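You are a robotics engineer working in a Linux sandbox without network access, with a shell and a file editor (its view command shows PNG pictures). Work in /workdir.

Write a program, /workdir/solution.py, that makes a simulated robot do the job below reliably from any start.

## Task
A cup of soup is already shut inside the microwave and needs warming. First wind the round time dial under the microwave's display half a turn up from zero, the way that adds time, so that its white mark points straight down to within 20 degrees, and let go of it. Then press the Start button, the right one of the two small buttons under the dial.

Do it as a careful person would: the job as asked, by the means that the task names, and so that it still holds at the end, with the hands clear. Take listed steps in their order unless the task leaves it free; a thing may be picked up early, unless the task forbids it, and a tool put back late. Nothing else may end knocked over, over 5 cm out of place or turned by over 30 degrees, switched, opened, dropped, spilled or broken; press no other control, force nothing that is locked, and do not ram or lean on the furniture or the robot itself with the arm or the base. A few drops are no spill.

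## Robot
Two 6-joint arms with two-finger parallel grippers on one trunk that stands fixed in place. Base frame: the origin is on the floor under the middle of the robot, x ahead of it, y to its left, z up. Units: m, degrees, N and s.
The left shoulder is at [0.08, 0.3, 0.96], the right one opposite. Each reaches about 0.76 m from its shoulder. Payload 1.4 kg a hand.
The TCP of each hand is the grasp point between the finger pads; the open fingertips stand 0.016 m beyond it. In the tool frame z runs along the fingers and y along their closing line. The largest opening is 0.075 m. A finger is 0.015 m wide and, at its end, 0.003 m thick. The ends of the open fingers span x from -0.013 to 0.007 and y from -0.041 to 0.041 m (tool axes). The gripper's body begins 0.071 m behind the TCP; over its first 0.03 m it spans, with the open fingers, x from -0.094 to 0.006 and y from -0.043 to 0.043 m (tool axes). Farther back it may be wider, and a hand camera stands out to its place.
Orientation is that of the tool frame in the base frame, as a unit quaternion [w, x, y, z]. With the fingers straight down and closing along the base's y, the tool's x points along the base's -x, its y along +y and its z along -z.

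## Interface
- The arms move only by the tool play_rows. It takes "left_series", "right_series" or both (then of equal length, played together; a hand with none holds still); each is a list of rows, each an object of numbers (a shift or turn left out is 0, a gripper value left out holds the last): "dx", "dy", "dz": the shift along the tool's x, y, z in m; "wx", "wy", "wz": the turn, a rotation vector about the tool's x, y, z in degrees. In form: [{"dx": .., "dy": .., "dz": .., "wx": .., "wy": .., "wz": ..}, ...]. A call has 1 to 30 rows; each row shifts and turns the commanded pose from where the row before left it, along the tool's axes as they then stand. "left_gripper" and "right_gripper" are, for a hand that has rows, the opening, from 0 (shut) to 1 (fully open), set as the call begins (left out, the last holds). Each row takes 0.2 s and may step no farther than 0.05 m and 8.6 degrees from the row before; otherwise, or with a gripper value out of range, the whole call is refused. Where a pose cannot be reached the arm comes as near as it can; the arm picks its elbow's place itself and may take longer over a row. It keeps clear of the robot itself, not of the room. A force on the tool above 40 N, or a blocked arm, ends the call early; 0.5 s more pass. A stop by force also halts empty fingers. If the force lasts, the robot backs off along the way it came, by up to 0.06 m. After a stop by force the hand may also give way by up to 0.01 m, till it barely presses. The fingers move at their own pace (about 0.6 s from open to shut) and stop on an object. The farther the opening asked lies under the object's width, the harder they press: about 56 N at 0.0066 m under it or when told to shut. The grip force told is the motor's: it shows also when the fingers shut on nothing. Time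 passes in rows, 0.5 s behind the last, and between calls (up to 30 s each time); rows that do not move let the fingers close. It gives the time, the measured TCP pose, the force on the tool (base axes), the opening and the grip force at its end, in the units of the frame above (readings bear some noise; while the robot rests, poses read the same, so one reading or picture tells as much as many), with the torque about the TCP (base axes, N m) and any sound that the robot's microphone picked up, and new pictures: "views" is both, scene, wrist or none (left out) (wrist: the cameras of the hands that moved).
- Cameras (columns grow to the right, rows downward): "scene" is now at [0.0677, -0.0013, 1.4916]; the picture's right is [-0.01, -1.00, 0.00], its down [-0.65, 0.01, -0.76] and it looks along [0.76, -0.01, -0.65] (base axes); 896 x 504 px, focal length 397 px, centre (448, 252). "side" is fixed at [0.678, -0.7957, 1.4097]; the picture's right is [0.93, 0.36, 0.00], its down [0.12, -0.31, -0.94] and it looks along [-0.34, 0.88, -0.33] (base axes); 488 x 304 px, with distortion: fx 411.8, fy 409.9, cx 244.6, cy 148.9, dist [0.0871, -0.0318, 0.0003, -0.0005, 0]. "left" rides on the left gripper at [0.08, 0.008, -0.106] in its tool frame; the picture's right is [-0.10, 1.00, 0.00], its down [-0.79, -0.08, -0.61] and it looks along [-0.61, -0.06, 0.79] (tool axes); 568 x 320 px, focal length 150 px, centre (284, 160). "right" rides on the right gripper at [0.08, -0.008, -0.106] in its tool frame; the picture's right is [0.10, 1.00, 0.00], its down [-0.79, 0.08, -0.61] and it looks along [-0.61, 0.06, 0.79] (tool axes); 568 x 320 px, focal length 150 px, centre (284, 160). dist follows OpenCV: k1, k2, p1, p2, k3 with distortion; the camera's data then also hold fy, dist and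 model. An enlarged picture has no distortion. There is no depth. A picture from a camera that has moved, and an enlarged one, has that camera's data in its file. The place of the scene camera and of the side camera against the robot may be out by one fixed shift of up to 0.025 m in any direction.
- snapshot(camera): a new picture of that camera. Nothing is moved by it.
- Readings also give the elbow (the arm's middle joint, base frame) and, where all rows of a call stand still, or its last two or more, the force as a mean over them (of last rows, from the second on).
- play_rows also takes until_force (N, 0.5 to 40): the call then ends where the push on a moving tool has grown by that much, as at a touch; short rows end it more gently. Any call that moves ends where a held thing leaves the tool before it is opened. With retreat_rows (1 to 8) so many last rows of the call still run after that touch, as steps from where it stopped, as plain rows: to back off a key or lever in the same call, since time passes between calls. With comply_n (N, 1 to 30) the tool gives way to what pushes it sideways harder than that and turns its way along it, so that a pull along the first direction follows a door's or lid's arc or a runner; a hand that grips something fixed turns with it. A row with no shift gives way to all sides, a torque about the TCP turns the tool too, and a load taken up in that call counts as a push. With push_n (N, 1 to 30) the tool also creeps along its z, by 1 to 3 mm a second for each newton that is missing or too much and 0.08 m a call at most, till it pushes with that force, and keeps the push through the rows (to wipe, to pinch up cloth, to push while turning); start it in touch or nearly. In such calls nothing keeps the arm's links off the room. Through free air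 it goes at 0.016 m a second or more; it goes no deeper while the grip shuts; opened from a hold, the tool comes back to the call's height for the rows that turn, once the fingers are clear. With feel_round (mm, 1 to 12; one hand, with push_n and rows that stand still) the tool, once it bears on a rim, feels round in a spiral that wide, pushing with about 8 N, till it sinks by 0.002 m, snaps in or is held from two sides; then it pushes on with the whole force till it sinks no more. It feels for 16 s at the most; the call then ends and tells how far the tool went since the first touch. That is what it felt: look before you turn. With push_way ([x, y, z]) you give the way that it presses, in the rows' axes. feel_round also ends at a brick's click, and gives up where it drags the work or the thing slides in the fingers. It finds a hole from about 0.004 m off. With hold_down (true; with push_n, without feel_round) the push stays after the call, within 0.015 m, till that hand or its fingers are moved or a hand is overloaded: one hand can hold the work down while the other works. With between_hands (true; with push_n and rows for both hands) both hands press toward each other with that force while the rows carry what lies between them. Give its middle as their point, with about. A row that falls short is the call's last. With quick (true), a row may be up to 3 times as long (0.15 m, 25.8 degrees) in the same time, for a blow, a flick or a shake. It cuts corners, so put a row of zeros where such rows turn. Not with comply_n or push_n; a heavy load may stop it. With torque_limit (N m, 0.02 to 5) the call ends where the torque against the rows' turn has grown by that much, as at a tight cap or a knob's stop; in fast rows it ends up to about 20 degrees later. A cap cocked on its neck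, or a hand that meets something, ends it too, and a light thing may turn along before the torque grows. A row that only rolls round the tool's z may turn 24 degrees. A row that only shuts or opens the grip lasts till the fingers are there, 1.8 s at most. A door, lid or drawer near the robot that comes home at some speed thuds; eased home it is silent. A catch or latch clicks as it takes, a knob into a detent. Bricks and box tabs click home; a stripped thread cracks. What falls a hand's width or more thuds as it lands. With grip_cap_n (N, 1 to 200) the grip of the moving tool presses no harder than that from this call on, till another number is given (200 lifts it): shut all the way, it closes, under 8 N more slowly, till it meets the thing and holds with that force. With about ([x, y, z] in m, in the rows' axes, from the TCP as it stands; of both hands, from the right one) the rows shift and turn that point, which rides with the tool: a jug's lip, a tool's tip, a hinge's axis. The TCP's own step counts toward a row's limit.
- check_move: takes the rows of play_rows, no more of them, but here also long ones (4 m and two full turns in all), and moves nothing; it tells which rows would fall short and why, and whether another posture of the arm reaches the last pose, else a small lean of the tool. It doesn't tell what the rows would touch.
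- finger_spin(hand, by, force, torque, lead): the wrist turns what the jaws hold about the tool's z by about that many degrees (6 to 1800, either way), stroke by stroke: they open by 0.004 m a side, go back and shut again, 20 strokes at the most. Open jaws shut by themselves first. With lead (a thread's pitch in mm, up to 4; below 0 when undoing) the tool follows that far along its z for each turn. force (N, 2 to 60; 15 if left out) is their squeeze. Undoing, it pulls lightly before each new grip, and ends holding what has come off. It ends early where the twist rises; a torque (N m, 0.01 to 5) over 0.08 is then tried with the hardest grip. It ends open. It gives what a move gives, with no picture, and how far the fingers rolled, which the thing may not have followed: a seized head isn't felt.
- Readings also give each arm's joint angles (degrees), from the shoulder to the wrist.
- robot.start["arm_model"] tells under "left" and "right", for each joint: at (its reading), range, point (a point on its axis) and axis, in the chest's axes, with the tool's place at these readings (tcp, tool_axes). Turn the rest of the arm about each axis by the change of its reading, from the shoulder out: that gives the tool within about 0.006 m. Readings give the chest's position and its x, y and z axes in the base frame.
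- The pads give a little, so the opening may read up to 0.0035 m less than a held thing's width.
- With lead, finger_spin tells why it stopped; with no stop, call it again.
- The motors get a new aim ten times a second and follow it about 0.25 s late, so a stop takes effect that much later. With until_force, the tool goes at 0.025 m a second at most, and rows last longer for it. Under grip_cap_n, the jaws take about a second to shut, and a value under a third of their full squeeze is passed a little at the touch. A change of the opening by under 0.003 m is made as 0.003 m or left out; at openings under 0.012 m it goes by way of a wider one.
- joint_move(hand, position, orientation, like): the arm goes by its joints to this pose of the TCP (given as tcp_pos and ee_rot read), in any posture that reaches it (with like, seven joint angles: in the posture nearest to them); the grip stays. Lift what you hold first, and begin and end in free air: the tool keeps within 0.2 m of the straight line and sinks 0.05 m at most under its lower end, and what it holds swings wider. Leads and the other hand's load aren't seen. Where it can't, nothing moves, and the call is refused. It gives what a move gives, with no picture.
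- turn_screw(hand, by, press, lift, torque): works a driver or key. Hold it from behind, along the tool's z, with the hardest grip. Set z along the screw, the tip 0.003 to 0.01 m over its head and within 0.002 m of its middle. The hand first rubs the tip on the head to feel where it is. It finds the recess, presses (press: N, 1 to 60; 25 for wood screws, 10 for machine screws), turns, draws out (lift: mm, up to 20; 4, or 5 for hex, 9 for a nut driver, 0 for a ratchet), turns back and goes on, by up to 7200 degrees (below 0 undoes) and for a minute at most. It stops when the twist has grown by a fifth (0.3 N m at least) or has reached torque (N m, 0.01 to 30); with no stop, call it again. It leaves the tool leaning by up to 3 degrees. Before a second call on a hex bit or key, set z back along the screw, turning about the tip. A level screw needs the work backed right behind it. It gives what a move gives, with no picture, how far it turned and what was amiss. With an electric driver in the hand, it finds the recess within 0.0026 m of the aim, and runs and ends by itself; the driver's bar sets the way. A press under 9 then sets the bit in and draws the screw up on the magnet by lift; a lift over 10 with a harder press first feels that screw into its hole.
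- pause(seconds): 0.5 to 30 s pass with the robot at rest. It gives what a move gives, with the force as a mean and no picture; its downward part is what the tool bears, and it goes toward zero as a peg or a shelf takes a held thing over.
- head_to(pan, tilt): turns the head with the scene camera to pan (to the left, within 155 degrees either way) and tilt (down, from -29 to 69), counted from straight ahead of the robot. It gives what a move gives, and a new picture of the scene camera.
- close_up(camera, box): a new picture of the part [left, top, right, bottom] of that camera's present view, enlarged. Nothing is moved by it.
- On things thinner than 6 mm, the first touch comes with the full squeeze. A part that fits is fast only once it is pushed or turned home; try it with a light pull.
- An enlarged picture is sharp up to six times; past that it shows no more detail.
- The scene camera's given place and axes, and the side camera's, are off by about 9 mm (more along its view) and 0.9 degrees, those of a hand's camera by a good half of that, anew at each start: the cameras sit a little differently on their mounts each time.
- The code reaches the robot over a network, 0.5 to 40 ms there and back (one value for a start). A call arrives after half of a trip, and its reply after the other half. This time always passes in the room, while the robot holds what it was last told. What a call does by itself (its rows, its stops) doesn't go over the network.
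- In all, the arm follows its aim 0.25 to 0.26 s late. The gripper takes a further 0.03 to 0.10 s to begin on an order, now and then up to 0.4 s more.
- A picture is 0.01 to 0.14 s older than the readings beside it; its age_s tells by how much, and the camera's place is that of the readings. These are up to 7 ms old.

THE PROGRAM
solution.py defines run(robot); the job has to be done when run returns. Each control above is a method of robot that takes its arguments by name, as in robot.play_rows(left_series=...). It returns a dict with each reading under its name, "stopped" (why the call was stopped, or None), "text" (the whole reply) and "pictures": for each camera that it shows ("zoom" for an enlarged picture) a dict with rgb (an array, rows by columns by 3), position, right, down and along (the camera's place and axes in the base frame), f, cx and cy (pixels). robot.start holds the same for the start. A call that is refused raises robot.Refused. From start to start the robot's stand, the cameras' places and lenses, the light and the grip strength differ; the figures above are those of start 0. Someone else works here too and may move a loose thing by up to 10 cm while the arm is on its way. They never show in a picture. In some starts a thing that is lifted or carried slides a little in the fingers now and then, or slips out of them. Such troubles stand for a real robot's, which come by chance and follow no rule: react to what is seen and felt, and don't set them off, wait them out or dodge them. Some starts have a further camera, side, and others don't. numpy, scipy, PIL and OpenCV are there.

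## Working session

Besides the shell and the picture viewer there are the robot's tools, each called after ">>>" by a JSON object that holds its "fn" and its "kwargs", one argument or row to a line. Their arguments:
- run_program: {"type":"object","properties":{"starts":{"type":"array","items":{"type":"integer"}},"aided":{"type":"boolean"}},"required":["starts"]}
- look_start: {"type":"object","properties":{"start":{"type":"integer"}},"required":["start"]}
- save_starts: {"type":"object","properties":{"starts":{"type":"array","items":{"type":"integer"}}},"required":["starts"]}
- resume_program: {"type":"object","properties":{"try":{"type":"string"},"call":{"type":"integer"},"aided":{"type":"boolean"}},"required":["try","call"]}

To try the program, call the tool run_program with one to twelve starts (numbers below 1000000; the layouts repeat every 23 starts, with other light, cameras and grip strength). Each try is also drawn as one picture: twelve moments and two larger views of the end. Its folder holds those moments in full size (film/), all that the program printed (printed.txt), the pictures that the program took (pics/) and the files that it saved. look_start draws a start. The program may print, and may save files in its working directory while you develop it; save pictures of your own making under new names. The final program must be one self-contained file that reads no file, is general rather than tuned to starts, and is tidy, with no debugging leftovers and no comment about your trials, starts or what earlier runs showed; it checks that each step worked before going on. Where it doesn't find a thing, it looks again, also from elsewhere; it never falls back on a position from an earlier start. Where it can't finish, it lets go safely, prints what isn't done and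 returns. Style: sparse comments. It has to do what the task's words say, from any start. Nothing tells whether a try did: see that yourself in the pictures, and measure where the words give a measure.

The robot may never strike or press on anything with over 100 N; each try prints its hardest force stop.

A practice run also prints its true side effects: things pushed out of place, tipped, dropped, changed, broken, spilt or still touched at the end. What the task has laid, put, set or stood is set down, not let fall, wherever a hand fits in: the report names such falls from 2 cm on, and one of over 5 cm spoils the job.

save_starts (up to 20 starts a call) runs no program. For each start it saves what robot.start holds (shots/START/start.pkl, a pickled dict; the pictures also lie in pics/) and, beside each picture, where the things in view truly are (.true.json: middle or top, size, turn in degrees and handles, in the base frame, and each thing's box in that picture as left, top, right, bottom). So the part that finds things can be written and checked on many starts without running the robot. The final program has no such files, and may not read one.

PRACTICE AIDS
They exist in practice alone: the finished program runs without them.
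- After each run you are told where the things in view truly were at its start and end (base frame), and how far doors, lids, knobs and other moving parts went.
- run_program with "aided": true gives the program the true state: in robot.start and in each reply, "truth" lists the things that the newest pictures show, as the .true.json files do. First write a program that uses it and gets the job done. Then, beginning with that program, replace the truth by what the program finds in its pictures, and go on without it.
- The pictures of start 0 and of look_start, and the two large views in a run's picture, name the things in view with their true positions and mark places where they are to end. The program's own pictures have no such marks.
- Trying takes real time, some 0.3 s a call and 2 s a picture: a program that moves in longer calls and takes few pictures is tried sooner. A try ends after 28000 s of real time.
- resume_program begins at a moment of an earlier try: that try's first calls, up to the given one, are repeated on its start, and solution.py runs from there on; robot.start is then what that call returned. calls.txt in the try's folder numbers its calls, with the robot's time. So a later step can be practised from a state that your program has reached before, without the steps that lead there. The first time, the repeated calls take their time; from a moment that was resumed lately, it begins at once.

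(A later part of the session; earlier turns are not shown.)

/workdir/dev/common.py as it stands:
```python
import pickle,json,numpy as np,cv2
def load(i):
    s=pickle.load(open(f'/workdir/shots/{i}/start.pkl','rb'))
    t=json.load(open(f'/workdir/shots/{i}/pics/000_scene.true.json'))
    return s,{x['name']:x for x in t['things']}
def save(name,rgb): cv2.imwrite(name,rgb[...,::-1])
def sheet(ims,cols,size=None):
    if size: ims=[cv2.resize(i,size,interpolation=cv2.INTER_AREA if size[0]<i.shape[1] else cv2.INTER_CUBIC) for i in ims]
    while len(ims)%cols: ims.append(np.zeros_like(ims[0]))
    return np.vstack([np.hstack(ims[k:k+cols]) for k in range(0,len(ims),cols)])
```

View /workdir/dev/s1.png

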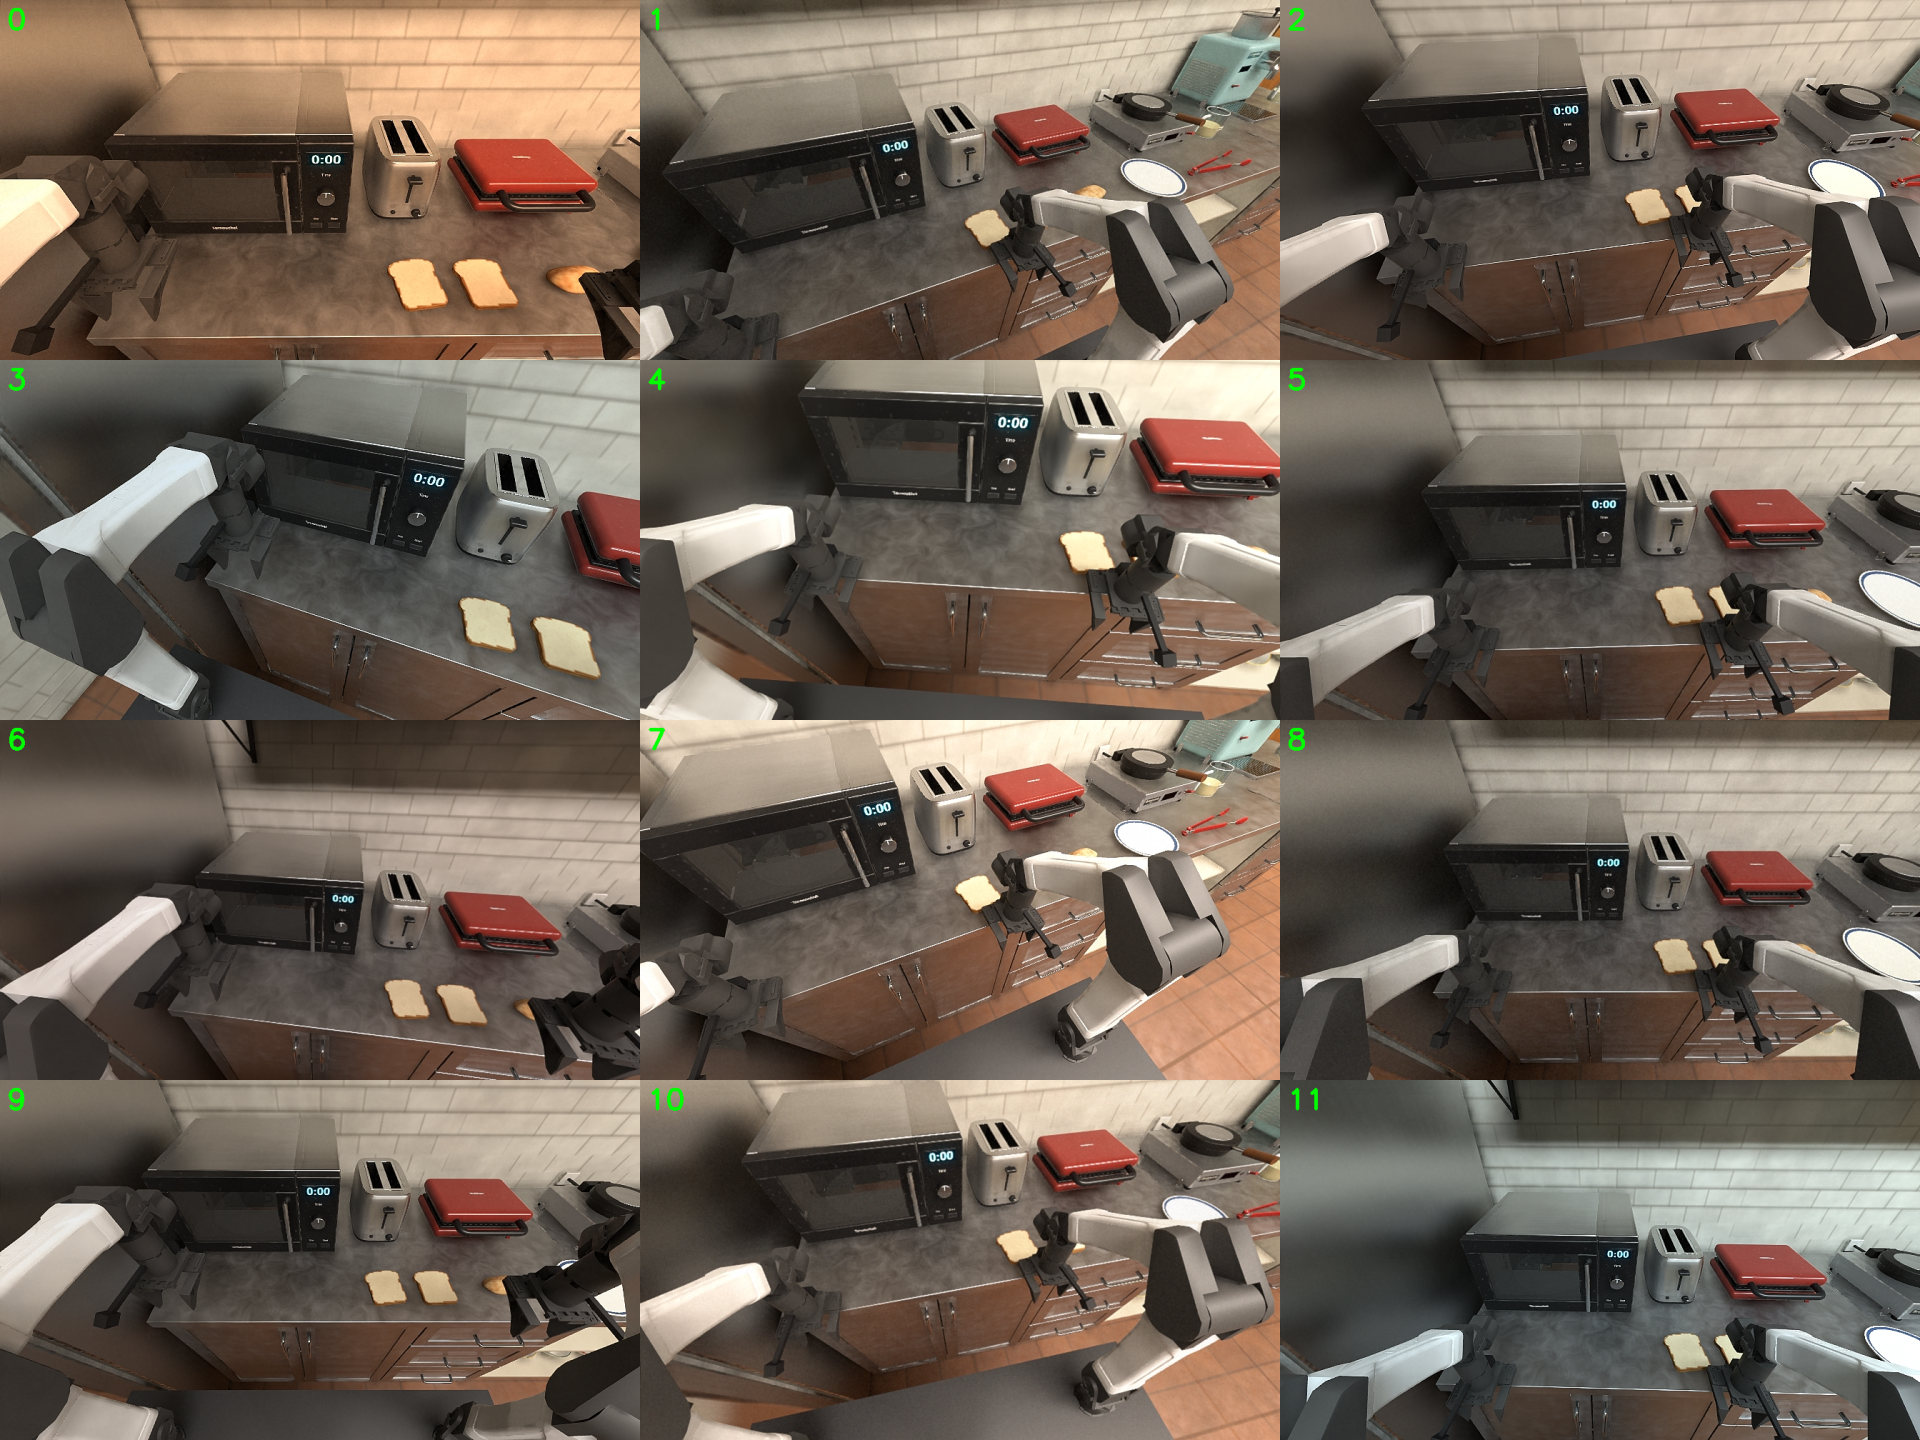

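View /workdir/dev/s2.png

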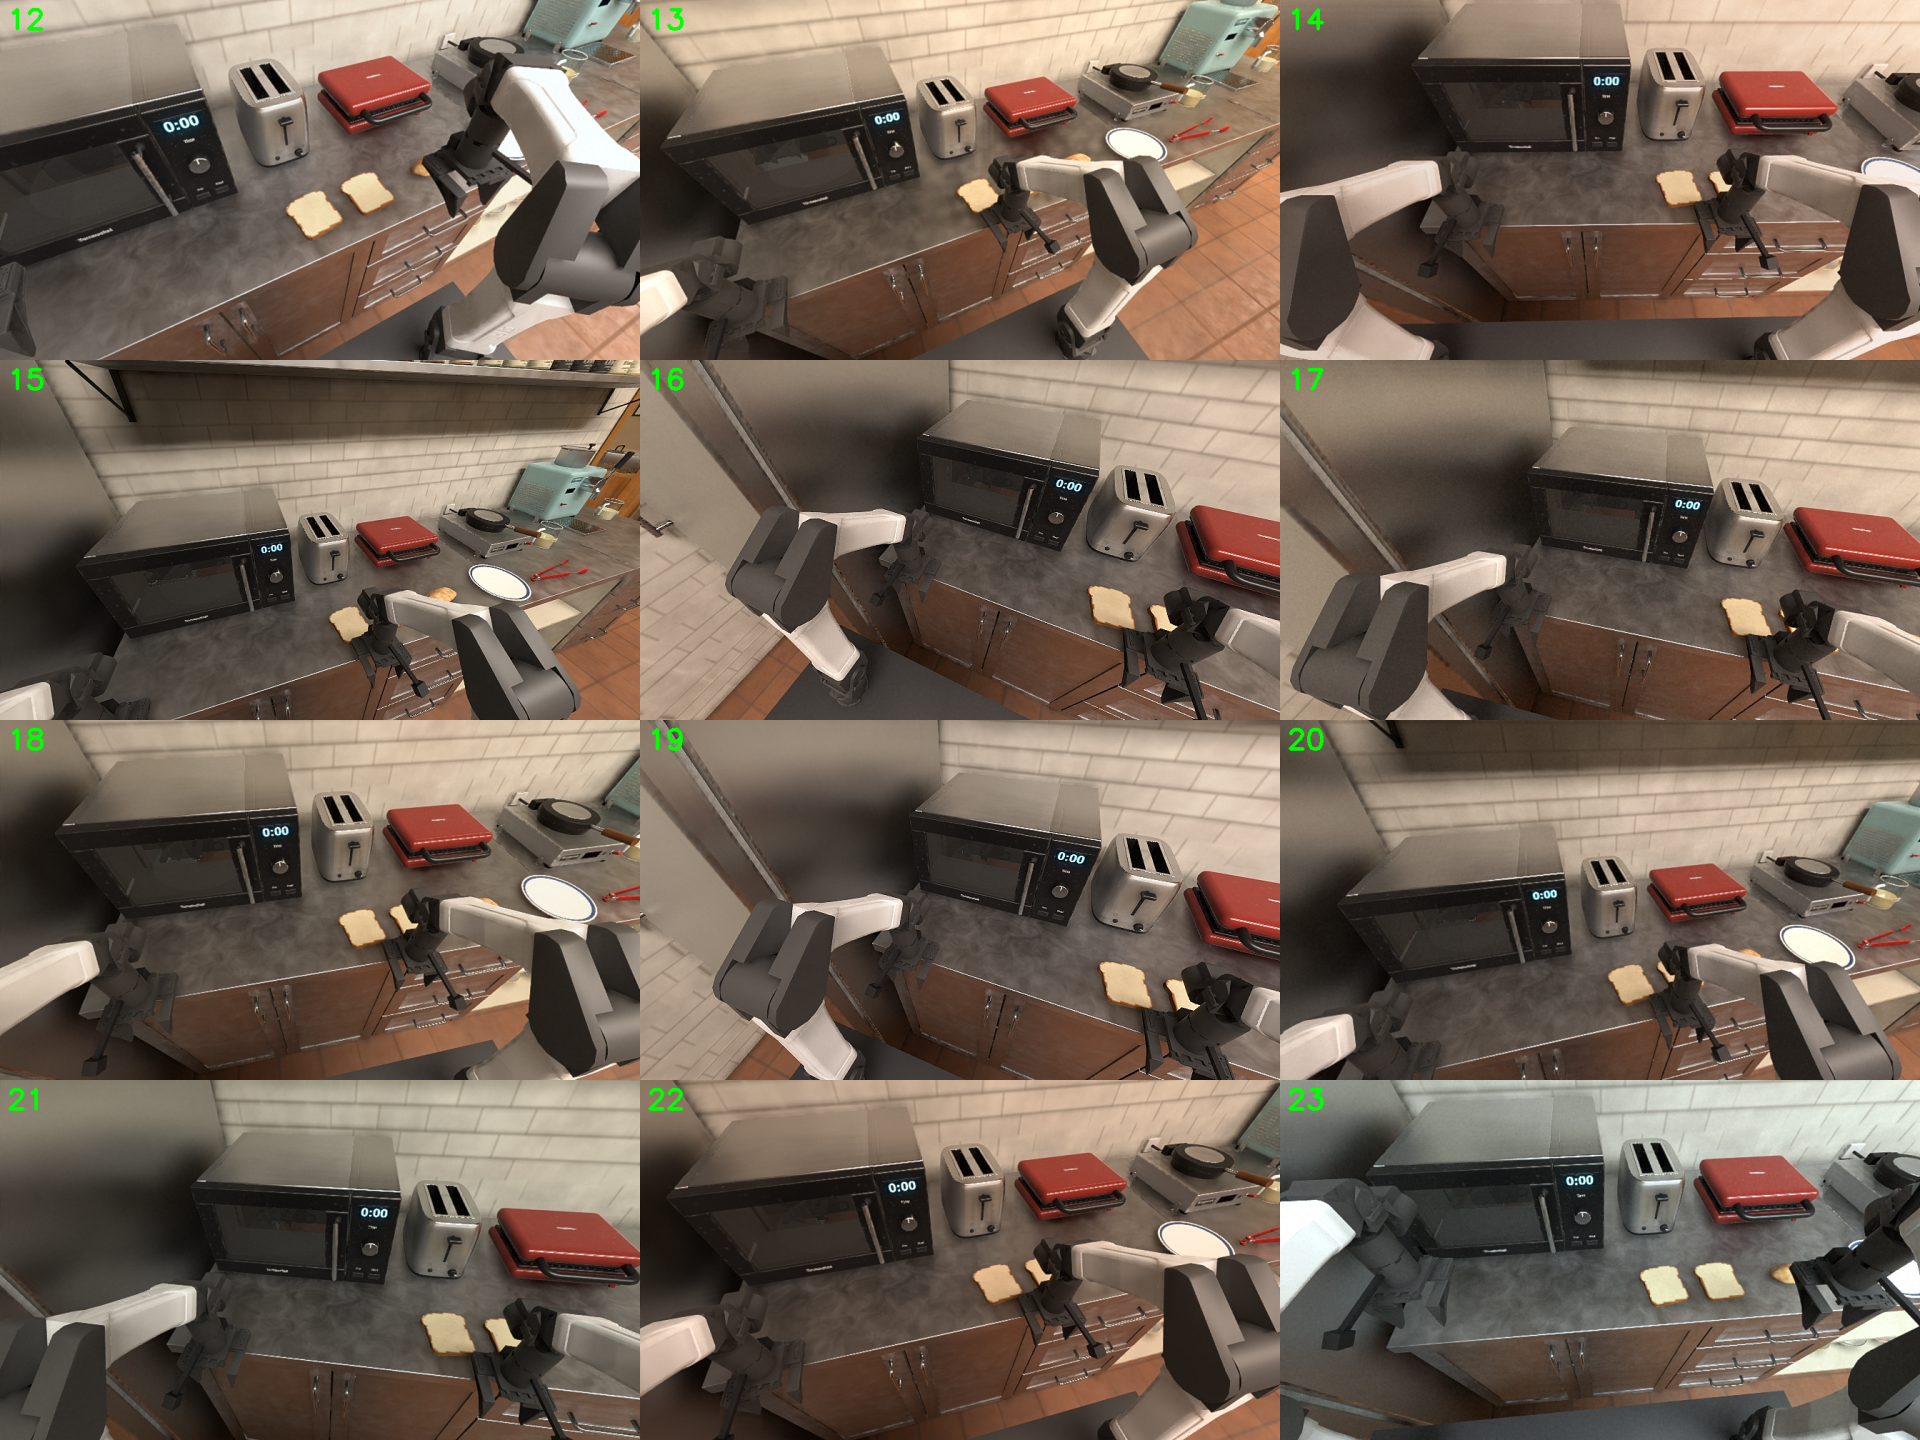

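```bash
cd /workdir/dev; cat > kin.py <<'E'
from common import *
from scipy.spatial.transform import Rotation as Rot
from scipy.optimize import least_squares
class Kin:
    def __init__(s,start,hand):
        s.m=start['arm_model'][hand]; s.chest=np.array(start['chest position'])
    def fk(s,q):
        m=s.m;R=np.eye(3);t=np.zeros(3);pts=[]
        for k in range(7):
            a=np.array(m['axis'][k]);p=np.array(m['point'][k]);pts.append(R@p+t+s.chest)
            if not a.any(): continue
            r=Rot.from_rotvec(a/np.linalg.norm(a)*np.radians(q[k]-m['at'][k])).as_matrix()
            t=t+R@(p-r@p);R=R@r
        return R@m['tcp']+t+s.chest,R@np.array(m['tool_axes']).T,pts
    def ik(s,p,R,q0):
        idx=[0,1,3,4,5,6];rg=np.array(s.m['range'])[idx]
        def f(x):
            q=np.zeros(7);q[idx]=x;pp,RR,_=s.fk(q)
            return np.r_[(pp-p)*1000,Rot.from_matrix(RR@R.T).as_rotvec()*200]
        r=least_squares(f,np.clip(np.array(q0,float)[idx],rg[:,0]+.1,rg[:,1]-.1),bounds=(rg[:,0],rg[:,1]))
        q=np.zeros(7);q[idx]=r.x;return q,np.linalg.norm(r.fun)
def ori(roll,tilt=0,yaw=0):
    B=np.array([[0,0,-1],[0,1,0],[1,0,0]]).T
    return (Rot.from_euler('zy'.upper(),[yaw,tilt],degrees=True).as_matrix()@B@Rot.from_euler('z',roll,degrees=True).as_matrix())
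if __name__=='__main__':
    np.set_printoptions(precision=3,suppress=True,linewidth=200)
    for i in (0,1):
        s,t=load(i)
        for hand in ('right','left'):
            k=Kin(s,hand);d=np.array(t['microwave time dial']['centre'])
            print(i,hand,k.m['at'])
            for back in (0.009,0.12):
              for roll in (-100,-90,-45,0,45,90,100):
                q,e=k.ik(d-[back,0,0],ori(roll),[40 if hand=='right' else 40,20,0,90,0,90,roll]);print(' ',back,roll,q.round(0),round(e,1),k.fk(q)[2][4])
            b=np.array(t['microwave start button']['centre'])
            for roll in (-90,0,90):
              for tilt in (15,25):
                q,e=k.ik(b-[0.016,0,0],ori(roll,tilt),[40,20,0,90,0,90,roll]);print('  btn',roll,tilt,q.round(0),round(e,1),k.fk(q)[2][4],k.fk(q)[2][5])
E
python3 kin.py; python3 -c "
from common import *
s,t=load(0)
a=s['pictures']['scene']['rgb'][180:340,380:520]
b=load(1)[0]['pictures']['right']['rgb']
save('z.png',np.hstack([cv2.resize(a,(560,640),interpolation=cv2.INTER_CUBIC),cv2.resize(b,(1136,640),interpolation=cv2.INTER_CUBIC)]))"
```

```text
0 right [-36.19, 1.37, 0.0, 90.79, 87.66, 89.73, -35.9]
  0.009 -100 [  46.   33.    0.  102.  -45.  136. -100.] 0.0 [ 0.324 -0.028  1.049]
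  0.009 -90 [ 46.  32.   0. 101. -44. 136. -90.] 0.0 [ 0.324 -0.027  1.057]
  0.009 -45 [ 45.  28.   0. 101. -39. 135. -45.] 0.0 [ 0.323 -0.039  1.088]
  0.009 0 [ 42.  22.   0. 106. -38. 132.  -0.] 0.0 [ 0.32  -0.067  1.101]
  0.009 45 [ 38.  19.   0. 113. -42. 128.  45.] 0.0 [ 0.318 -0.095  1.088]
  0.009 90 [ 37.  22.   0. 118. -50. 127.  90.] 0.0 [ 0.316 -0.106  1.057]
  0.009 100 [ 37.  23.   0. 119. -51. 127. 100.] 0.0 [ 0.317 -0.106  1.049]
  0.12 -100 [  58.   21.    0.  122.  -52.  148. -100.] 0.0 [ 0.225 -0.037  1.049]
  0.12 -90 [ 58.  20.   0. 121. -51. 148. -90.] 0.0 [ 0.225 -0.037  1.057]
  0.12 -45 [ 57.  14.   0. 121. -44. 147. -45.] 0.0 [ 0.224 -0.049  1.088]
  0.12 0 [ 54.   7.   0. 125. -42. 144.  -0.] 0.0 [ 0.221 -0.078  1.101]
  0.12 45 [ 51.   4.   0. 133. -46. 141.  45.] 0.0 [ 0.218 -0.106  1.088]
  0.12 90 [ 49.   6.   0. 138. -55. 139.  90.] 0.0 [ 0.216 -0.118  1.057]
  0.12 100 [ 49.   8.   0. 139. -57. 139. 100.] 0.0 [ 0.216 -0.117  1.049]
  btn -90 15 [ 43.  36.   0. 106. -32. 131. -76.] 0.0 [ 0.333 -0.044  1.018] [0.393 0.012 1.029]
  btn -90 25 [ 42.  34.   0.  99. -10. 128. -69.] 0.0 [ 0.347 -0.039  1.059] [0.409 0.017 1.053]
  btn 0 15 [ 38.  27.   0. 109. -28. 126.  11.] 0.0 [ 0.339 -0.084  1.058] [ 0.405 -0.033  1.072]
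  btn 0 25 [ 36.  27.   0. 100.  -7. 122.  17.] 0.0 [ 0.36  -0.079  1.096] [ 0.428 -0.029  1.093]
  btn 90 15 [ 34.  27.   0. 122. -41. 122. 100.] 0.0 [ 0.325 -0.124  1.015] [ 0.393 -0.078  1.03 ]
  btn 90 25 [ 33.  24.   0. 115. -20. 119. 105.] 0.0 [ 0.339 -0.12   1.055] [ 0.409 -0.075  1.054]
0 left [-0.2, 4.87, 0.0, 87.4, 87.64, 89.66, -0.25]
  0.009 -100 [  58.   52.    0.   67.   88.  178. -118.] 176.9 [ 0.312 -0.098  1.059]
  0.009 -90 [  58.   50.    0.   72.   88.  178. -118.] 195.3 [ 0.304 -0.092  1.048]
  0.009 -45 [ 42.  24.   0. 106. -40. 132.  45.] 0.0 [0.321 0.063 1.088]
  0.009 0 [ 45.  27.   0.  99. -36. 135.   0.] 0.0 [0.323 0.034 1.101]
  0.009 45 [ 48.  33.   0.  93. -36. 138. -45.] 0.0 [0.326 0.006 1.088]
  0.009 90 [ 49.  37.   0.  93. -40. 139. -90.] 0.0 [ 0.327 -0.006  1.057]
  0.009 100 [ -0.  46.   0.  75.  88.   2. 118.] 362.7 [0.509 0.302 1.07 ]
  0.12 -100 [  67.   38.    0.   88.   88.  178. -118.] 123.5 [ 0.22  -0.084  1.068]
  0.12 -90 [  68.   38.    0.   93.   88.  178. -118.] 142.2 [ 0.213 -0.077  1.055]
  0.12 -45 [ 54.  10.   0. 126. -45. 144.  45.] 0.0 [0.222 0.073 1.088]
  0.12 0 [ 57.  13.   0. 118. -41. 147.   0.] 0.0 [0.225 0.044 1.101]
  0.12 45 [ 60.  20.   0. 113. -42. 150. -45.] 0.0 [0.227 0.015 1.088]
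  0.12 90 [ 61.  25.   0. 113. -48. 150. -90.] 0.0 [0.228 0.002 1.057]
  0.12 100 [ 63.  87.   0.   2. -88. 178. 118.] 238.4 [ 0.304 -0.169  1.034]
  btn -90 15 [  59.   64.    0.   67.   88.  178. -118.] 186.6 [ 0.305 -0.114  0.961] [ 0.297 -0.101  0.878]
  btn -90 25 [  60.   64.    0.   68.   88.  178. -118.] 201.6 [ 0.301 -0.113  0.959] [ 0.292 -0.098  0.877]
  btn 0 15 [ 46.  38.   0.  92. -18. 134.  15.] 0.0 [0.346 0.008 1.061] [ 0.405 -0.051  1.071]
  btn 0 25 [ 44.  39.   0.  80.   4. 129.  22.] 0.0 [0.367 0.002 1.099] [ 0.427 -0.056  1.092]
  btn 90 15 [ 50.  47.   0.  85. -20. 138. -73.] 0.0 [ 0.339 -0.033  1.02 ] [ 0.393 -0.097  1.028]
  btn 90 25 [ 49.  46.   0.  76.   3. 133. -64.] 0.0 [ 0.354 -0.039  1.062] [ 0.408 -0.102  1.051]
1 right [-0.24, 7.94, 0.0, 118.33, 53.51, 89.7, -0.16]
  0.009 -100 [  37.   34.    0.  101.  -45.  127. -100.] 0.0 [ 0.366 -0.07   1.049]
  0.009 -90 [ 37.  33.   0. 100. -43. 127. -90.] 0.0 [ 0.367 -0.069  1.057]
  0.009 -45 [ 36.  29.   0. 100. -38. 126. -45.] 0.0 [ 0.366 -0.081  1.088]
  0.009 0 [ 32.  24.   0. 103. -37. 122.   0.] 0.0 [ 0.363 -0.109  1.101]
  0.009 45 [ 29.  22.   0. 109. -41. 119.  45.] 0.0 [ 0.361 -0.136  1.088]
  0.009 90 [ 27.  24.   0. 114. -48. 117.  90.] 0.0 [ 0.36  -0.147  1.057]
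  0.009 100 [ 27.  25.   0. 115. -50. 117. 100.] 0.0 [ 0.36  -0.146  1.049]
  0.12 -100 [  47.   19.    0.  124.  -53.  137. -100.] 0.0 [ 0.264 -0.08   1.049]
  0.12 -90 [ 47.  18.   0. 124. -51. 137. -90.] 0.0 [ 0.264 -0.079  1.057]
  0.12 -45 [ 46.  12.   0. 123. -45. 136. -45.] 0.0 [ 0.263 -0.091  1.088]
  0.12 0 [ 42.   6.   0. 126. -42. 132.   0.] 0.0 [ 0.26  -0.119  1.101]
  0.12 45 [ 38.   4.   0. 133. -46. 128.  45.] 0.0 [ 0.256 -0.146  1.088]
  0.12 90 [ 36.   7.   0. 138. -55. 126.  90.] 0.0 [ 0.255 -0.157  1.057]
  0.12 100 [ 36.   8.   0. 138. -57. 126. 100.] 0.0 [ 0.255 -0.156  1.049]
  btn -90 15 [ 34.  38.   0. 104. -34. 123. -80.] 0.0 [ 0.375 -0.086  1.015] [ 0.443 -0.04   1.03 ]
  btn -90 25 [ 33.  35.   0.  97. -13. 120. -74.] 0.0 [ 0.389 -0.083  1.055] [ 0.459 -0.036  1.054]
  btn 0 15 [ 29.  30.   0. 105. -28. 117.   8.] 0.0 [ 0.383 -0.125  1.056] [ 0.455 -0.086  1.072]
  btn 0 25 [ 28.  30.   0.  95.  -8. 115.  12.] 0.0 [ 0.404 -0.121  1.094] [ 0.478 -0.083  1.094]
  btn 90 15 [ 24.  31.   0. 117. -41. 113.  97.] 0.0 [ 0.368 -0.164  1.013] [ 0.443 -0.131  1.03 ]
  btn 90 25 [ 23.  28.   0. 110. -21. 111. 100.] 0.0 [ 0.383 -0.161  1.053] [ 0.46  -0.128  1.055]
1 left [0.09, 7.96, 0.0, 118.29, 53.83, 90.3, -0.26]
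  0.009 -100 [  57.   61.    0.   51.   88.  178. -118.] 209.0 [ 0.333 -0.119  1.05 ]
  0.009 -90 [  57.   59.    0.   57.   88.  178. -118.] 228.1 [ 0.326 -0.115  1.042]
  0.009 -45 [ 43.  38.   0.  84. -32. 133.  45.] 0.0 [0.371 0.012 1.088]
  0.009 0 [ 45.  43.   0.  73. -26. 135.  -0.] 0.0 [ 0.374 -0.016  1.101]
  0.009 45 [ 48.  49.   0.  65. -24. 138. -45.] 0.0 [ 0.376 -0.046  1.088]
  0.009 90 [ 48.  54.   0.  64. -27. 138. -90.] 0.0 [ 0.377 -0.058  1.057]
  0.009 100 [ 56.  92.   0.   2. -88. 178. 118.] 262.4 [ 0.36  -0.141  0.99 ]
  0.12 -100 [  65.   50.    0.   70.   88.  178. -118.] 151.7 [ 0.256 -0.12   1.06 ]
  0.12 -90 [  65.   48.    0.   76.   88.  178. -118.] 172.0 [ 0.249 -0.113  1.049]
  0.12 -45 [ 53.  23.   0. 108. -41. 143.  45.] 0.0 [0.27  0.021 1.088]
  0.12 0 [ 55.  27.   0.  99. -36. 145.  -0.] 0.0 [ 0.273 -0.008  1.101]
  0.12 45 [ 58.  33.   0.  92. -35. 148. -45.] 0.0 [ 0.275 -0.038  1.088]
  0.12 90 [ 58.  38.   0.  91. -40. 148. -90.] 0.0 [ 0.276 -0.05   1.057]
  0.12 100 [ 62.  90.   0.   2. -88. 178. 118.] 232.9 [ 0.307 -0.17   1.012]
  btn -90 15 [  59.   71.    0.   53.   88.  178. -118.] 222.4 [ 0.323 -0.133  0.958] [ 0.321 -0.129  0.874]
  btn -90 25 [  59.   71.    0.   54.   88.  178. -118.] 236.1 [ 0.32  -0.133  0.956] [ 0.316 -0.127  0.873]
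  btn 0 15 [ 45.  54.   0.  63.  -5. 133.  15.] 0.0 [ 0.396 -0.042  1.061] [ 0.455 -0.101  1.071]
  btn 0 25 [ 44.  59.   0.  44.  20. 129.  22.] 0.0 [ 0.417 -0.048  1.1  ] [ 0.477 -0.106  1.092]
  btn 90 15 [ 49.  64.   0.  52.  -4. 137. -73.] 0.0 [ 0.389 -0.083  1.02 ] [ 0.443 -0.146  1.028]
  btn 90 25 [ 49.  69.   0.  33.  23. 133. -64.] 0.0 [ 0.403 -0.09   1.062] [ 0.458 -0.152  1.051]
```

View /workdir/dev/z.png

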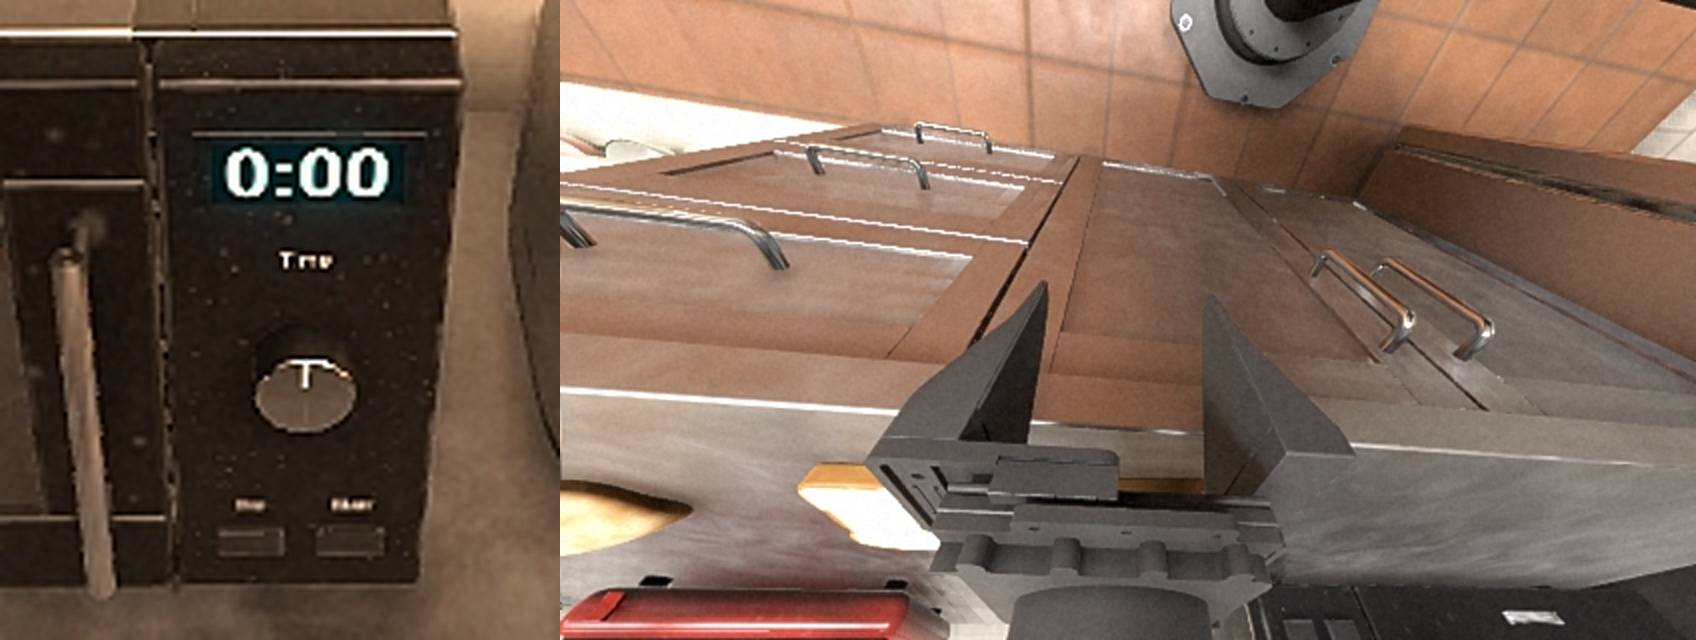

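```bash
cd /workdir; cat > dev/motion.py <<'E'
import numpy as np, cv2, pickle
from scipy.spatial.transform import Rotation as Rot
np.set_printoptions(precision=4,suppress=True,linewidth=200)
def quat(q): return Rot.from_quat([q[1],q[2],q[3],q[0]]).as_matrix()
def rv(R): return np.degrees(Rot.from_matrix(R).as_rotvec())
def ori(roll,tilt=0,yaw=0):
    B=np.array([[0,0,-1],[0,1,0],[1,0,0]]).T
    return (Rot.from_euler('ZY',[yaw,tilt],degrees=True).as_matrix()@B@Rot.from_euler('z',roll,degrees=True).as_matrix())
class Arm:
    def __init__(s,robot):
        s.r=robot;s.last=robot.start;s.p,s.R=s.pose();s.log=[]
    def pose(s): return np.array(s.last['right_tcp_pos']),quat(s.last['right_ee_rot'])
    def go(s,p,R=None,step=.03,turn=7,rest=0,tag='',**kw):
        R=s.R if R is None else R;p=np.array(p,float)
        w=Rot.from_matrix(s.R.T@R).as_rotvec()
        n=max(1,int(np.ceil(max(np.linalg.norm(p-s.p)/step,np.degrees(np.linalg.norm(w))/turn))))
        rows=[]
        for k in range(n):
            Rk=s.R@Rot.from_rotvec(w*k/n).as_matrix()
            rows.append(dict(zip(('dx','dy','dz','wx','wy','wz'),map(float,np.r_[Rk.T@(p-s.p)/n,np.degrees(w)/n]))))
        rows+=[{'dx':0.}]*rest
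        for k in range(0,len(rows),30):
            s.last=s.r.play_rows(right_series=rows[k:k+30],**kw)
        s.p,s.R=p,R
        mp,mR=s.pose()
        print(tag,'t',s.last['time_s'],'cmd',p,'err mm',((mp-p)*1000).round(1),'rot',rv(mR@R.T).round(1),'F',s.last['right_force'],'T',s.last['right_wrist_torque'],'gap',s.last['right_finger_gap'],s.last['right_grip_force'],s.last['stopped'],s.last['right_joint angles'])
        return s.last
    def keep(s,tag,r):
        s.log.append((tag,r));return r
    def dump(s): pickle.dump(s.log,open('log.pkl','wb'))
E
cat dev/motion.py > solution.py; cat >> solution.py <<'E'
def project(pic,P):
    d=np.array(P)-pic['position'];z=d@pic['along']
    return np.array([pic['cx']+pic['f']*(d@pic['right'])/z,pic['cy']+pic['f']*(d@pic['down'])/z])
def run(robot):
    a=Arm(robot)
    T={t['name']:t for t in robot.start['truth']}
    D=np.array(T['microwave time dial']['centre'])
    r=a.keep('head',robot.head_to(pan=0,tilt=40));print(r['text']);print(r.keys())
    u,v=project(r['pictures']['scene'],D)
    r=a.keep('scene_zoom',robot.close_up(camera='scene',box=[int(u-60),int(v-90),int(u+60),int(v+60)]));print(r['text'],{k:(x if k!='rgb' else x.shape) for k,x in r['pictures']['zoom'].items()})
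    a.go([.29,a.p[1],1.06],right_gripper=1,tag='up')
    a.go([D[0]-.13,-.2,1.08],ori(0),tag='front')
    for back,roll in((.12,0),(.08,0),(.08,-45),(.08,-90),(.05,-90),(.05,0),(.05,90)):
        r=a.keep(f'w{back}_{roll}',a.go(D-[back,0,0],ori(roll),rest=2,views='both',tag=f'{back} {roll}'))
        u,v=project(r['pictures']['right'],D)
        z=a.keep(f'z{back}_{roll}',robot.close_up(camera='right',box=[int(u-120),int(max(0,v-110)),int(u+120),int(min(320,v+110))]))
    print(r['text']);print(z['text'],{k:(x if k!='rgb' else x.shape) for k,x in z['pictures']['zoom'].items()})
    a.dump()
E
```

```text
(no output)
```

>>> {"fn": "run_program", "kwargs": {
  "starts": [1],
  "aided": true
}}

```text
start 1: the program ran to its end; ended at 22 s after 18 calls; force stops 0; side effects: none; picture: runs/003_start1/film.png
truly, at the start (base frame, m): microwave time dial middle [0.601, -0.069, 1.057], turned to 0.0 degrees (shut 0.0, open 330.0); microwave start button middle [0.61, -0.091, 0.949], slid to -0.0 (shut 0.0, open 0.002); slice of bread middle [0.477, -0.27, 0.907]; slice of bread middle [0.477, -0.42, 0.907]; toaster browning dial middle [0.66, -0.31, 0.938], turned to 100.0 degrees (shut 0.0, open 250.0); toaster cancel button middle [0.663, -0.25, 0.938], slid to -0.0 (shut 0.0, open 0.002); panino roll middle [0.482, -0.629, 0.914]; microwave door middle [0.626, 0.176, 1.051], turned to 0.0 degrees (shut 0.0, open 100.0); microwave stop button middle [0.61, -0.047, 0.949], slid to -0.0 (shut 0.0, open 0.002); right pan cupboard door middle [0.4, -0.199, 0.484], turned to 0.0 degrees (shut 0.0, open 100.0); left pan cupboard door middle [0.4, 0.199, 0.484], turned to 0.0 degrees (shut 0.0, open 100.0)
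truly, at the end (base frame, m): microwave time dial middle [0.601, -0.069, 1.057], turned to 0.0 degrees (shut 0.0, open 330.0); microwave start button middle [0.61, -0.091, 0.949], slid to -0.0 (shut 0.0, open 0.002); microwave stop button middle [0.61, -0.047, 0.949], slid to -0.0 (shut 0.0, open 0.002); toaster cancel button middle [0.663, -0.25, 0.938], slid to -0.0 (shut 0.0, open 0.002); microwave door middle [0.626, 0.176, 1.051], turned to 0.0 degrees (shut 0.0, open 100.0); slice of bread middle [0.477, -0.27, 0.907]; toaster browning dial middle [0.66, -0.31, 0.938], turned to 100.0 degrees (shut 0.0, open 250.0); toaster lever middle [0.769, -0.28, 1.026], slid to -0.0 (shut 0.0, open 0.076); toaster middle [0.8, -0.28, 0.995], turned -90.0 degrees; coffee cup middle [0.807, 0.154, 0.985], turned -90.0 degrees; microwave turntable middle [0.807, 0.167, 0.948], turned to 0.0 degrees (shut 0.0, open 90.0); slice of bread middle [0.477, -0.42, 0.907]; left pan cupboard door middle [0.4, 0.199, 0.484], turned to 0.0 degrees (shut 0.0, open 100.0)
truly, parts that move: microwave time dial turns from 0 (shut) to 330 (open) degrees: 0 at the start, 0 to 0 on the way, 0 at the end; microwave start button slides from 0 (shut) to 2 (open) mm: -0 at the start, -0 to -0 on the way, -0 at the end; toaster browning dial turns from 0 (shut) to 250 (open) degrees: 100 at the start, 100 to 100 on the way, 100 at the end; toaster cancel button slides from 0 (shut) to 2 (open) mm: -0 at the start, -0 to -0 on the way, -0 at the end; microwave door turns from 0 (shut) to 100 (open) degrees: 0 at the start, 0 to 0 on the way, 0 at the end; microwave stop button slides from 0 (shut) to 2 (open) mm: -0 at the start, -0 to -0 on the way, -0 at the end; right pan cupboard door turns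 from 0 (shut) to 100 (open) degrees: 0 at the start, 0 to 0 on the way, 0 at the end; left pan cupboard door turns from 0 (shut) to 100 (open) degrees: 0 at the start, 0 to 0 on the way, 0 at the end
.4   0.4 -26.2] rot [0.  0.5 0.5] F [-2.7, -3.6, 0.3] T [0.0, 0.06, 0.04] gap 0.0749 0.1 None [42.2, 9.1, 0.0, 129.5, -47.9, 131.7, 0.4]
0.08 0 t 9.4 cmd [ 0.521 -0.069  1.057] err mm [ -1.2   0.3 -21.3] rot [ 0.6 -0.6 -0.2] F [-4.1, -2.8, -0.2] T [0.08, -0.02, -0.02] gap 0.0749 0.2 None [38.3, 15.0, 0.0, 122.0, -47.8, 128.5, 0.2]
0.08 -45 t 11.8 cmd [ 0.521 -0.069  1.057] err mm [  1.5  -1.  -24.3] rot [-0.1 -0.2  0.4] F [-2.8, -2.6, 1.9] T [-0.02, 0.02, 0.03] gap 0.0749 0.0 None [41.3, 20.6, 0.0, 117.9, -48.8, 131.0, -45.2]
0.08 -90 t 14.1 cmd [ 0.521 -0.069  1.057] err mm [  2.7  -0.5 -21. ] rot [ 0.3 -0.1  0. ] F [-1.5, -1.5, 1.4] T [-0.01, 0.05, 0.02] gap 0.0749 0.0 None [42.7, 26.2, 0.0, 117.2, -53.7, 132.7, -89.8]
0.05 -90 t 15.3 cmd [ 0.551 -0.069  1.057] err mm [  1.1   1.1 -20.8] rot [ 0.6 -0.5 -0.1] F [-3.9, -2.5, 1.5] T [0.07, -0.01, -0.02] gap 0.0749 0.0 None [40.3, 30.3, 0.0, 111.0, -52.0, 130.4, -89.9]
0.05 0 t 18.8 cmd [ 0.551 -0.069  1.057] err mm [  3.8   3.7 -26.8] rot [-0.2 -0.2 -0.2] F [2.8, 2.3, -1.3] T [0.03, -0.04, -0.07] gap 0.0749 0.1 None [35.6, 21.3, 0.0, 114.3, -45.8, 125.8, -0.3]
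0.05 90 t 22.4 cmd [ 0.551 -0.069  1.057] err mm [  2.4   2.  -18.6] rot [-0.2 -0.7 -0.2] F [0.4, 0.4, 1.7] T [-0.05, 0.07, -0.01] gap 0.0749 0.0 None [30.1, 21.6, 0.0, 124.4, -56.8, 120.3, 89.3]
time_s: 22.4
left_tcp_pos: [0.3056, 0.3007, 0.885]
left_ee_rot: [-0.001, 0.003, 1.0, 0.003]
left_force: [0.7, -0.6, 0.8]
left_mean force: [0.13, -0.1, -0.01]
left_wrist_torque: [-0.04, 0.01, 0.01]
left_finger_gap: 0.0749
left_grip_force: 0.0
left_joint angles: [0.1, 8.0, 0.0, 118.3, 53.8, 90.3, -0.3]
left_elbow: [0.1168, 0.3, 1.221]
right_tcp_pos: [0.5534, -0.067, 1.0384]
right_ee_rot: [0.505, 0.497, 0.497, 0.501]
right_force: [0.4, 0.4, 1.7]
right_mean force: [0.32, 0.61, 2.52]
right_wrist_torque: [-0.05, 0.07, -0.01]
right_finger_gap: 0.0749
right_grip_force: 0.0
right_joint angles: [30.1, 21.6, 0.0, 124.4, -56.8, 120.3, 89.3]
right_elbow: [0.1611, -0.2409, 1.2051]
right joints allow a turn about the tool's z of: [20.0, -200.0]
chest position: [0.0001, -0.0002, 0.9599]
chest axes: [[1.0, 0.0, 0.0], [0.0, 1.0, 0.0], [0.0, 0.0, 1.0]]
head pan, tilt: [-0.1, 40.0]
1.45 times; it has an f, cx and cy of its own {'position': array([0.4473, 0.0128, 1.0286]), 'right': array([-0.0127,  0.1017,  0.9948]), 'down': array([-0.6159, -0.7846,  0.0723]), 'along': array([ 0.7878, -0.6117,  0.0725]), 'f': 218.3, 'cx': 262.2, 'cy': 196.4, 'age_s': 0.029, 'rgb': (320, 568, 3)}
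```

```bash
cd /workdir/runs/003_start1; ls . pics film; head -40 printed.txt | cut -c1-260; cat calls.txt | cut -c1-200
```

```text
.:
calls.txt
film
film.png
log.pkl
pics
printed.txt
solution.py

film:
00_0s.png
01_1s.png
02_8s.png
03_8s.png
04_9s.png
05_12s.png
06_14s.png
07_15s.png
08_19s.png
09_19s.png
10_22s.png
11_22s.png

pics:
000_left.json
000_left.png
000_right.json
000_right.png
000_scene.json
000_scene.png
000_side.json
000_side.png
001_scene.json
001_scene.png
002_zoom.json
002_zoom.png
005_right.json
005_right.png
005_scene.json
005_scene.png
006_zoom.json
006_zoom.png
007_right.json
007_right.png
007_scene.json
007_scene.png
008_zoom.json
008_zoom.png
009_right.json
009_right.png
009_scene.json
009_scene.png
010_zoom.json
010_zoom.png
011_right.json
011_right.png
011_scene.json
011_scene.png
012_zoom.json
012_zoom.png
013_right.json
013_right.png
013_scene.json
013_scene.png
014_zoom.json
014_zoom.png
015_right.json
015_right.png
015_scene.json
015_scene.png
016_zoom.json
016_zoom.png
017_right.json
017_right.png
017_scene.json
017_scene.png
018_zoom.json
018_zoom.png
time_s: 1.3
left_tcp_pos: [0.3055, 0.3007, 0.885]
left_ee_rot: [-0.001, 0.003, 1.0, 0.003]
left_force: [0.3, -0.3, -0.4]
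left_wrist_torque: [-0.01, 0.0, -0.01]
left_finger_gap: 0.0749
left_grip_force: 0.1
left_joint angles: [0.1, 8.0, 0.0, 118.3, 53.8, 90.3, -0.3]
left_elbow: [0.1168, 0.3, 1.221]
right_tcp_pos: [0.3065, -0.3003, 0.8844]
right_ee_rot: [0.002, 0.001, 1.0, 0.003]
right_force: [-1.3, -0.2, -0.6]
right_wrist_torque: [-0.01, 0.0, 0.0]
right_finger_gap: 0.0749
right_grip_force: 0.1
right_joint angles: [-0.3, 7.9, 0.0, 118.3, 53.5, 89.7, -0.2]
right_elbow: [0.1159, -0.3002, 1.221]
chest position: [0.0001, -0.0002, 0.9599]
chest axes: [[1.0, 0.0, 0.0], [0.0, 1.0, 0.0], [0.0, 0.0, 1.0]]
head pan, tilt: [-0.1, 40.0]
dict_keys(['stopped', 'text', 'time_s', 'left_tcp_pos', 'left_ee_rot', 'left_force', 'left_wrist_torque', 'left_finger_gap', 'left_grip_force', 'left_joint angles', 'left_elbow', 'right_tcp_pos', 'right_ee_rot', 'right_force', 'right_wrist_torque', 'right_fing
3.36 times; it has an f, cx and cy of its own {'position': array([ 0.0679, -0.0002,  1.492 ]), 'right': array([-0.0013, -1.    ,  0.    ]), 'down': array([-0.6434,  0.0008, -0.7655]), 'along': array([ 0.7655, -0.001 , -0.6434]), 'f': 1212.6, 'cx': 330.4, 'cy':
up t 3.1 cmd [ 0.29   -0.3002  1.06  ] err mm [  3.2  -0.1 -27.5] rot [0.  0.5 0. ] F [-1.8, -0.9, -2.9] T [-0.02, -0.04, 0.0] gap 0.0749 0.0 None [-0.3, 2.3, 0.0, 90.3, 87.6, 89.7, -0.2]
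front t 6.2 cmd [ 0.471 -0.2    1.08 ] err mm [  3.1   0.6 -19.7] rot [ 0.4 -0.3  0.4] F [0.2, -1.6, 1.5] T [0.01, 0.08, 0.04] gap 0.0749 0.1 None [21.9, -11.2, 0.0, 142.3, -41.6, 111.4, 0.2]
0.12 0 t 8.1 cmd [ 0.481 -0.069  1.057] err mm [ -1.4   0.4 -26.2] rot [0.  0.5 0.5] F [-2.7, -3.6, 0.3] T [0.0, 0.06, 0.04] gap 0.0749 0.1 None [42.2, 9.1, 0.0, 129.5, -47.9, 131.7, 0.4]
0.08 0 t 9.4 cmd [ 0.521 -0.069  1.057] err mm [ -1.2   0.3 -21.3] rot [ 0.6 -0.6 -0.2] F [-4.1, -2.8, -0.2] T [0.08, -0.02, -0.02] gap 0.0749 0.2 None [38.3, 15.0, 0.0, 122.0, -47.8, 128.5, 0.2]
0.08 -45 t 11.8 cmd [ 0.521 -0.069  1.057] err mm [  1.5  -1.  -24.3] rot [-0.1 -0.2  0.4] F [-2.8, -2.6, 1.9] T [-0.02, 0.02, 0.03] gap 0.0749 0.0 None [41.3, 20.6, 0.0, 117.9, -48.8, 131.0, -45.2]
0.08 -90 t 14.1 cmd [ 0.521 -0.069  1.057] err mm [  2.7  -0.5 -21. ] rot [ 0.3 -0.1  0. ] F [-1.5, -1.5, 1.4] T [-0.01, 0.05, 0.02] gap 0.0749 0.0 None [42.7, 26.2, 0.0, 117.2, -53.7, 132.7, -89.8]
0.05 -90 t 15.3 cmd [ 0.551 -0.069  1.057] err mm [  1.1   1.1 -20.8] rot [ 0.6 -0.5 -0.1] F [-3.9, -2.5, 1.5] T [0.07, -0.01, -0.02] gap 0.0749 0.0 None [40.3, 30.3, 0.0, 111.0, -52.0, 130.4, -89.9]
0.05 0 t 18.8 cmd [ 0.551 -0.069  1.057] err mm [  3.8   3.7 -26.8] rot [-0.2 -0.2 -0.2] F [2.8, 2.3, -1.3] T [0.03, -0.04, -0.07] gap 0.0749 0.1 None [35.6, 21.3, 0.0, 114.3, -45.8, 125.8, -0.3]
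0.05 90 t 22.4 cmd [ 0.551 -0.069  1.057] err mm [  2.4   2.  -18.6] rot [-0.2 -0.7 -0.2] F [0.4, 0.4, 1.7] T [-0.05, 0.07, -0.01] gap 0.0749 0.0 None [30.1, 21.6, 0.0, 124.4, -56.8, 120.3, 89.3]
time_s: 22.4
left_tcp_pos: [0.3056, 0.3007, 0.885]
left_ee_rot: [-0.001, 0.003, 1.0, 0.003]
left_force: [0.7, -0.6, 0.8]
left_mean force: [0.13, -0.1, -0.01]
left_wrist_torque: [-0.04, 0.01, 0.01]
left_finger_gap: 0.0749
left_grip_force: 0.0
left_joint angles: [0.1, 8.0, 0.0, 118.3, 53.8, 90.3, -0.3]
1 1.3 s head_to
2 1.3 s close_up
3 3.1 s play_rows
4 6.2 s play_rows
5 8.1 s play_rows
6 8.1 s close_up
7 9.4 s play_rows
8 9.4 s close_up
9 11.8 s play_rows
10 11.8 s close_up
11 14.1 s play_rows
12 14.1 s close_up
13 15.3 s play_rows
14 15.3 s close_up
15 18.8 s play_rows
16 18.8 s close_up
17 22.4 s play_rows
18 22.4 s close_up
```

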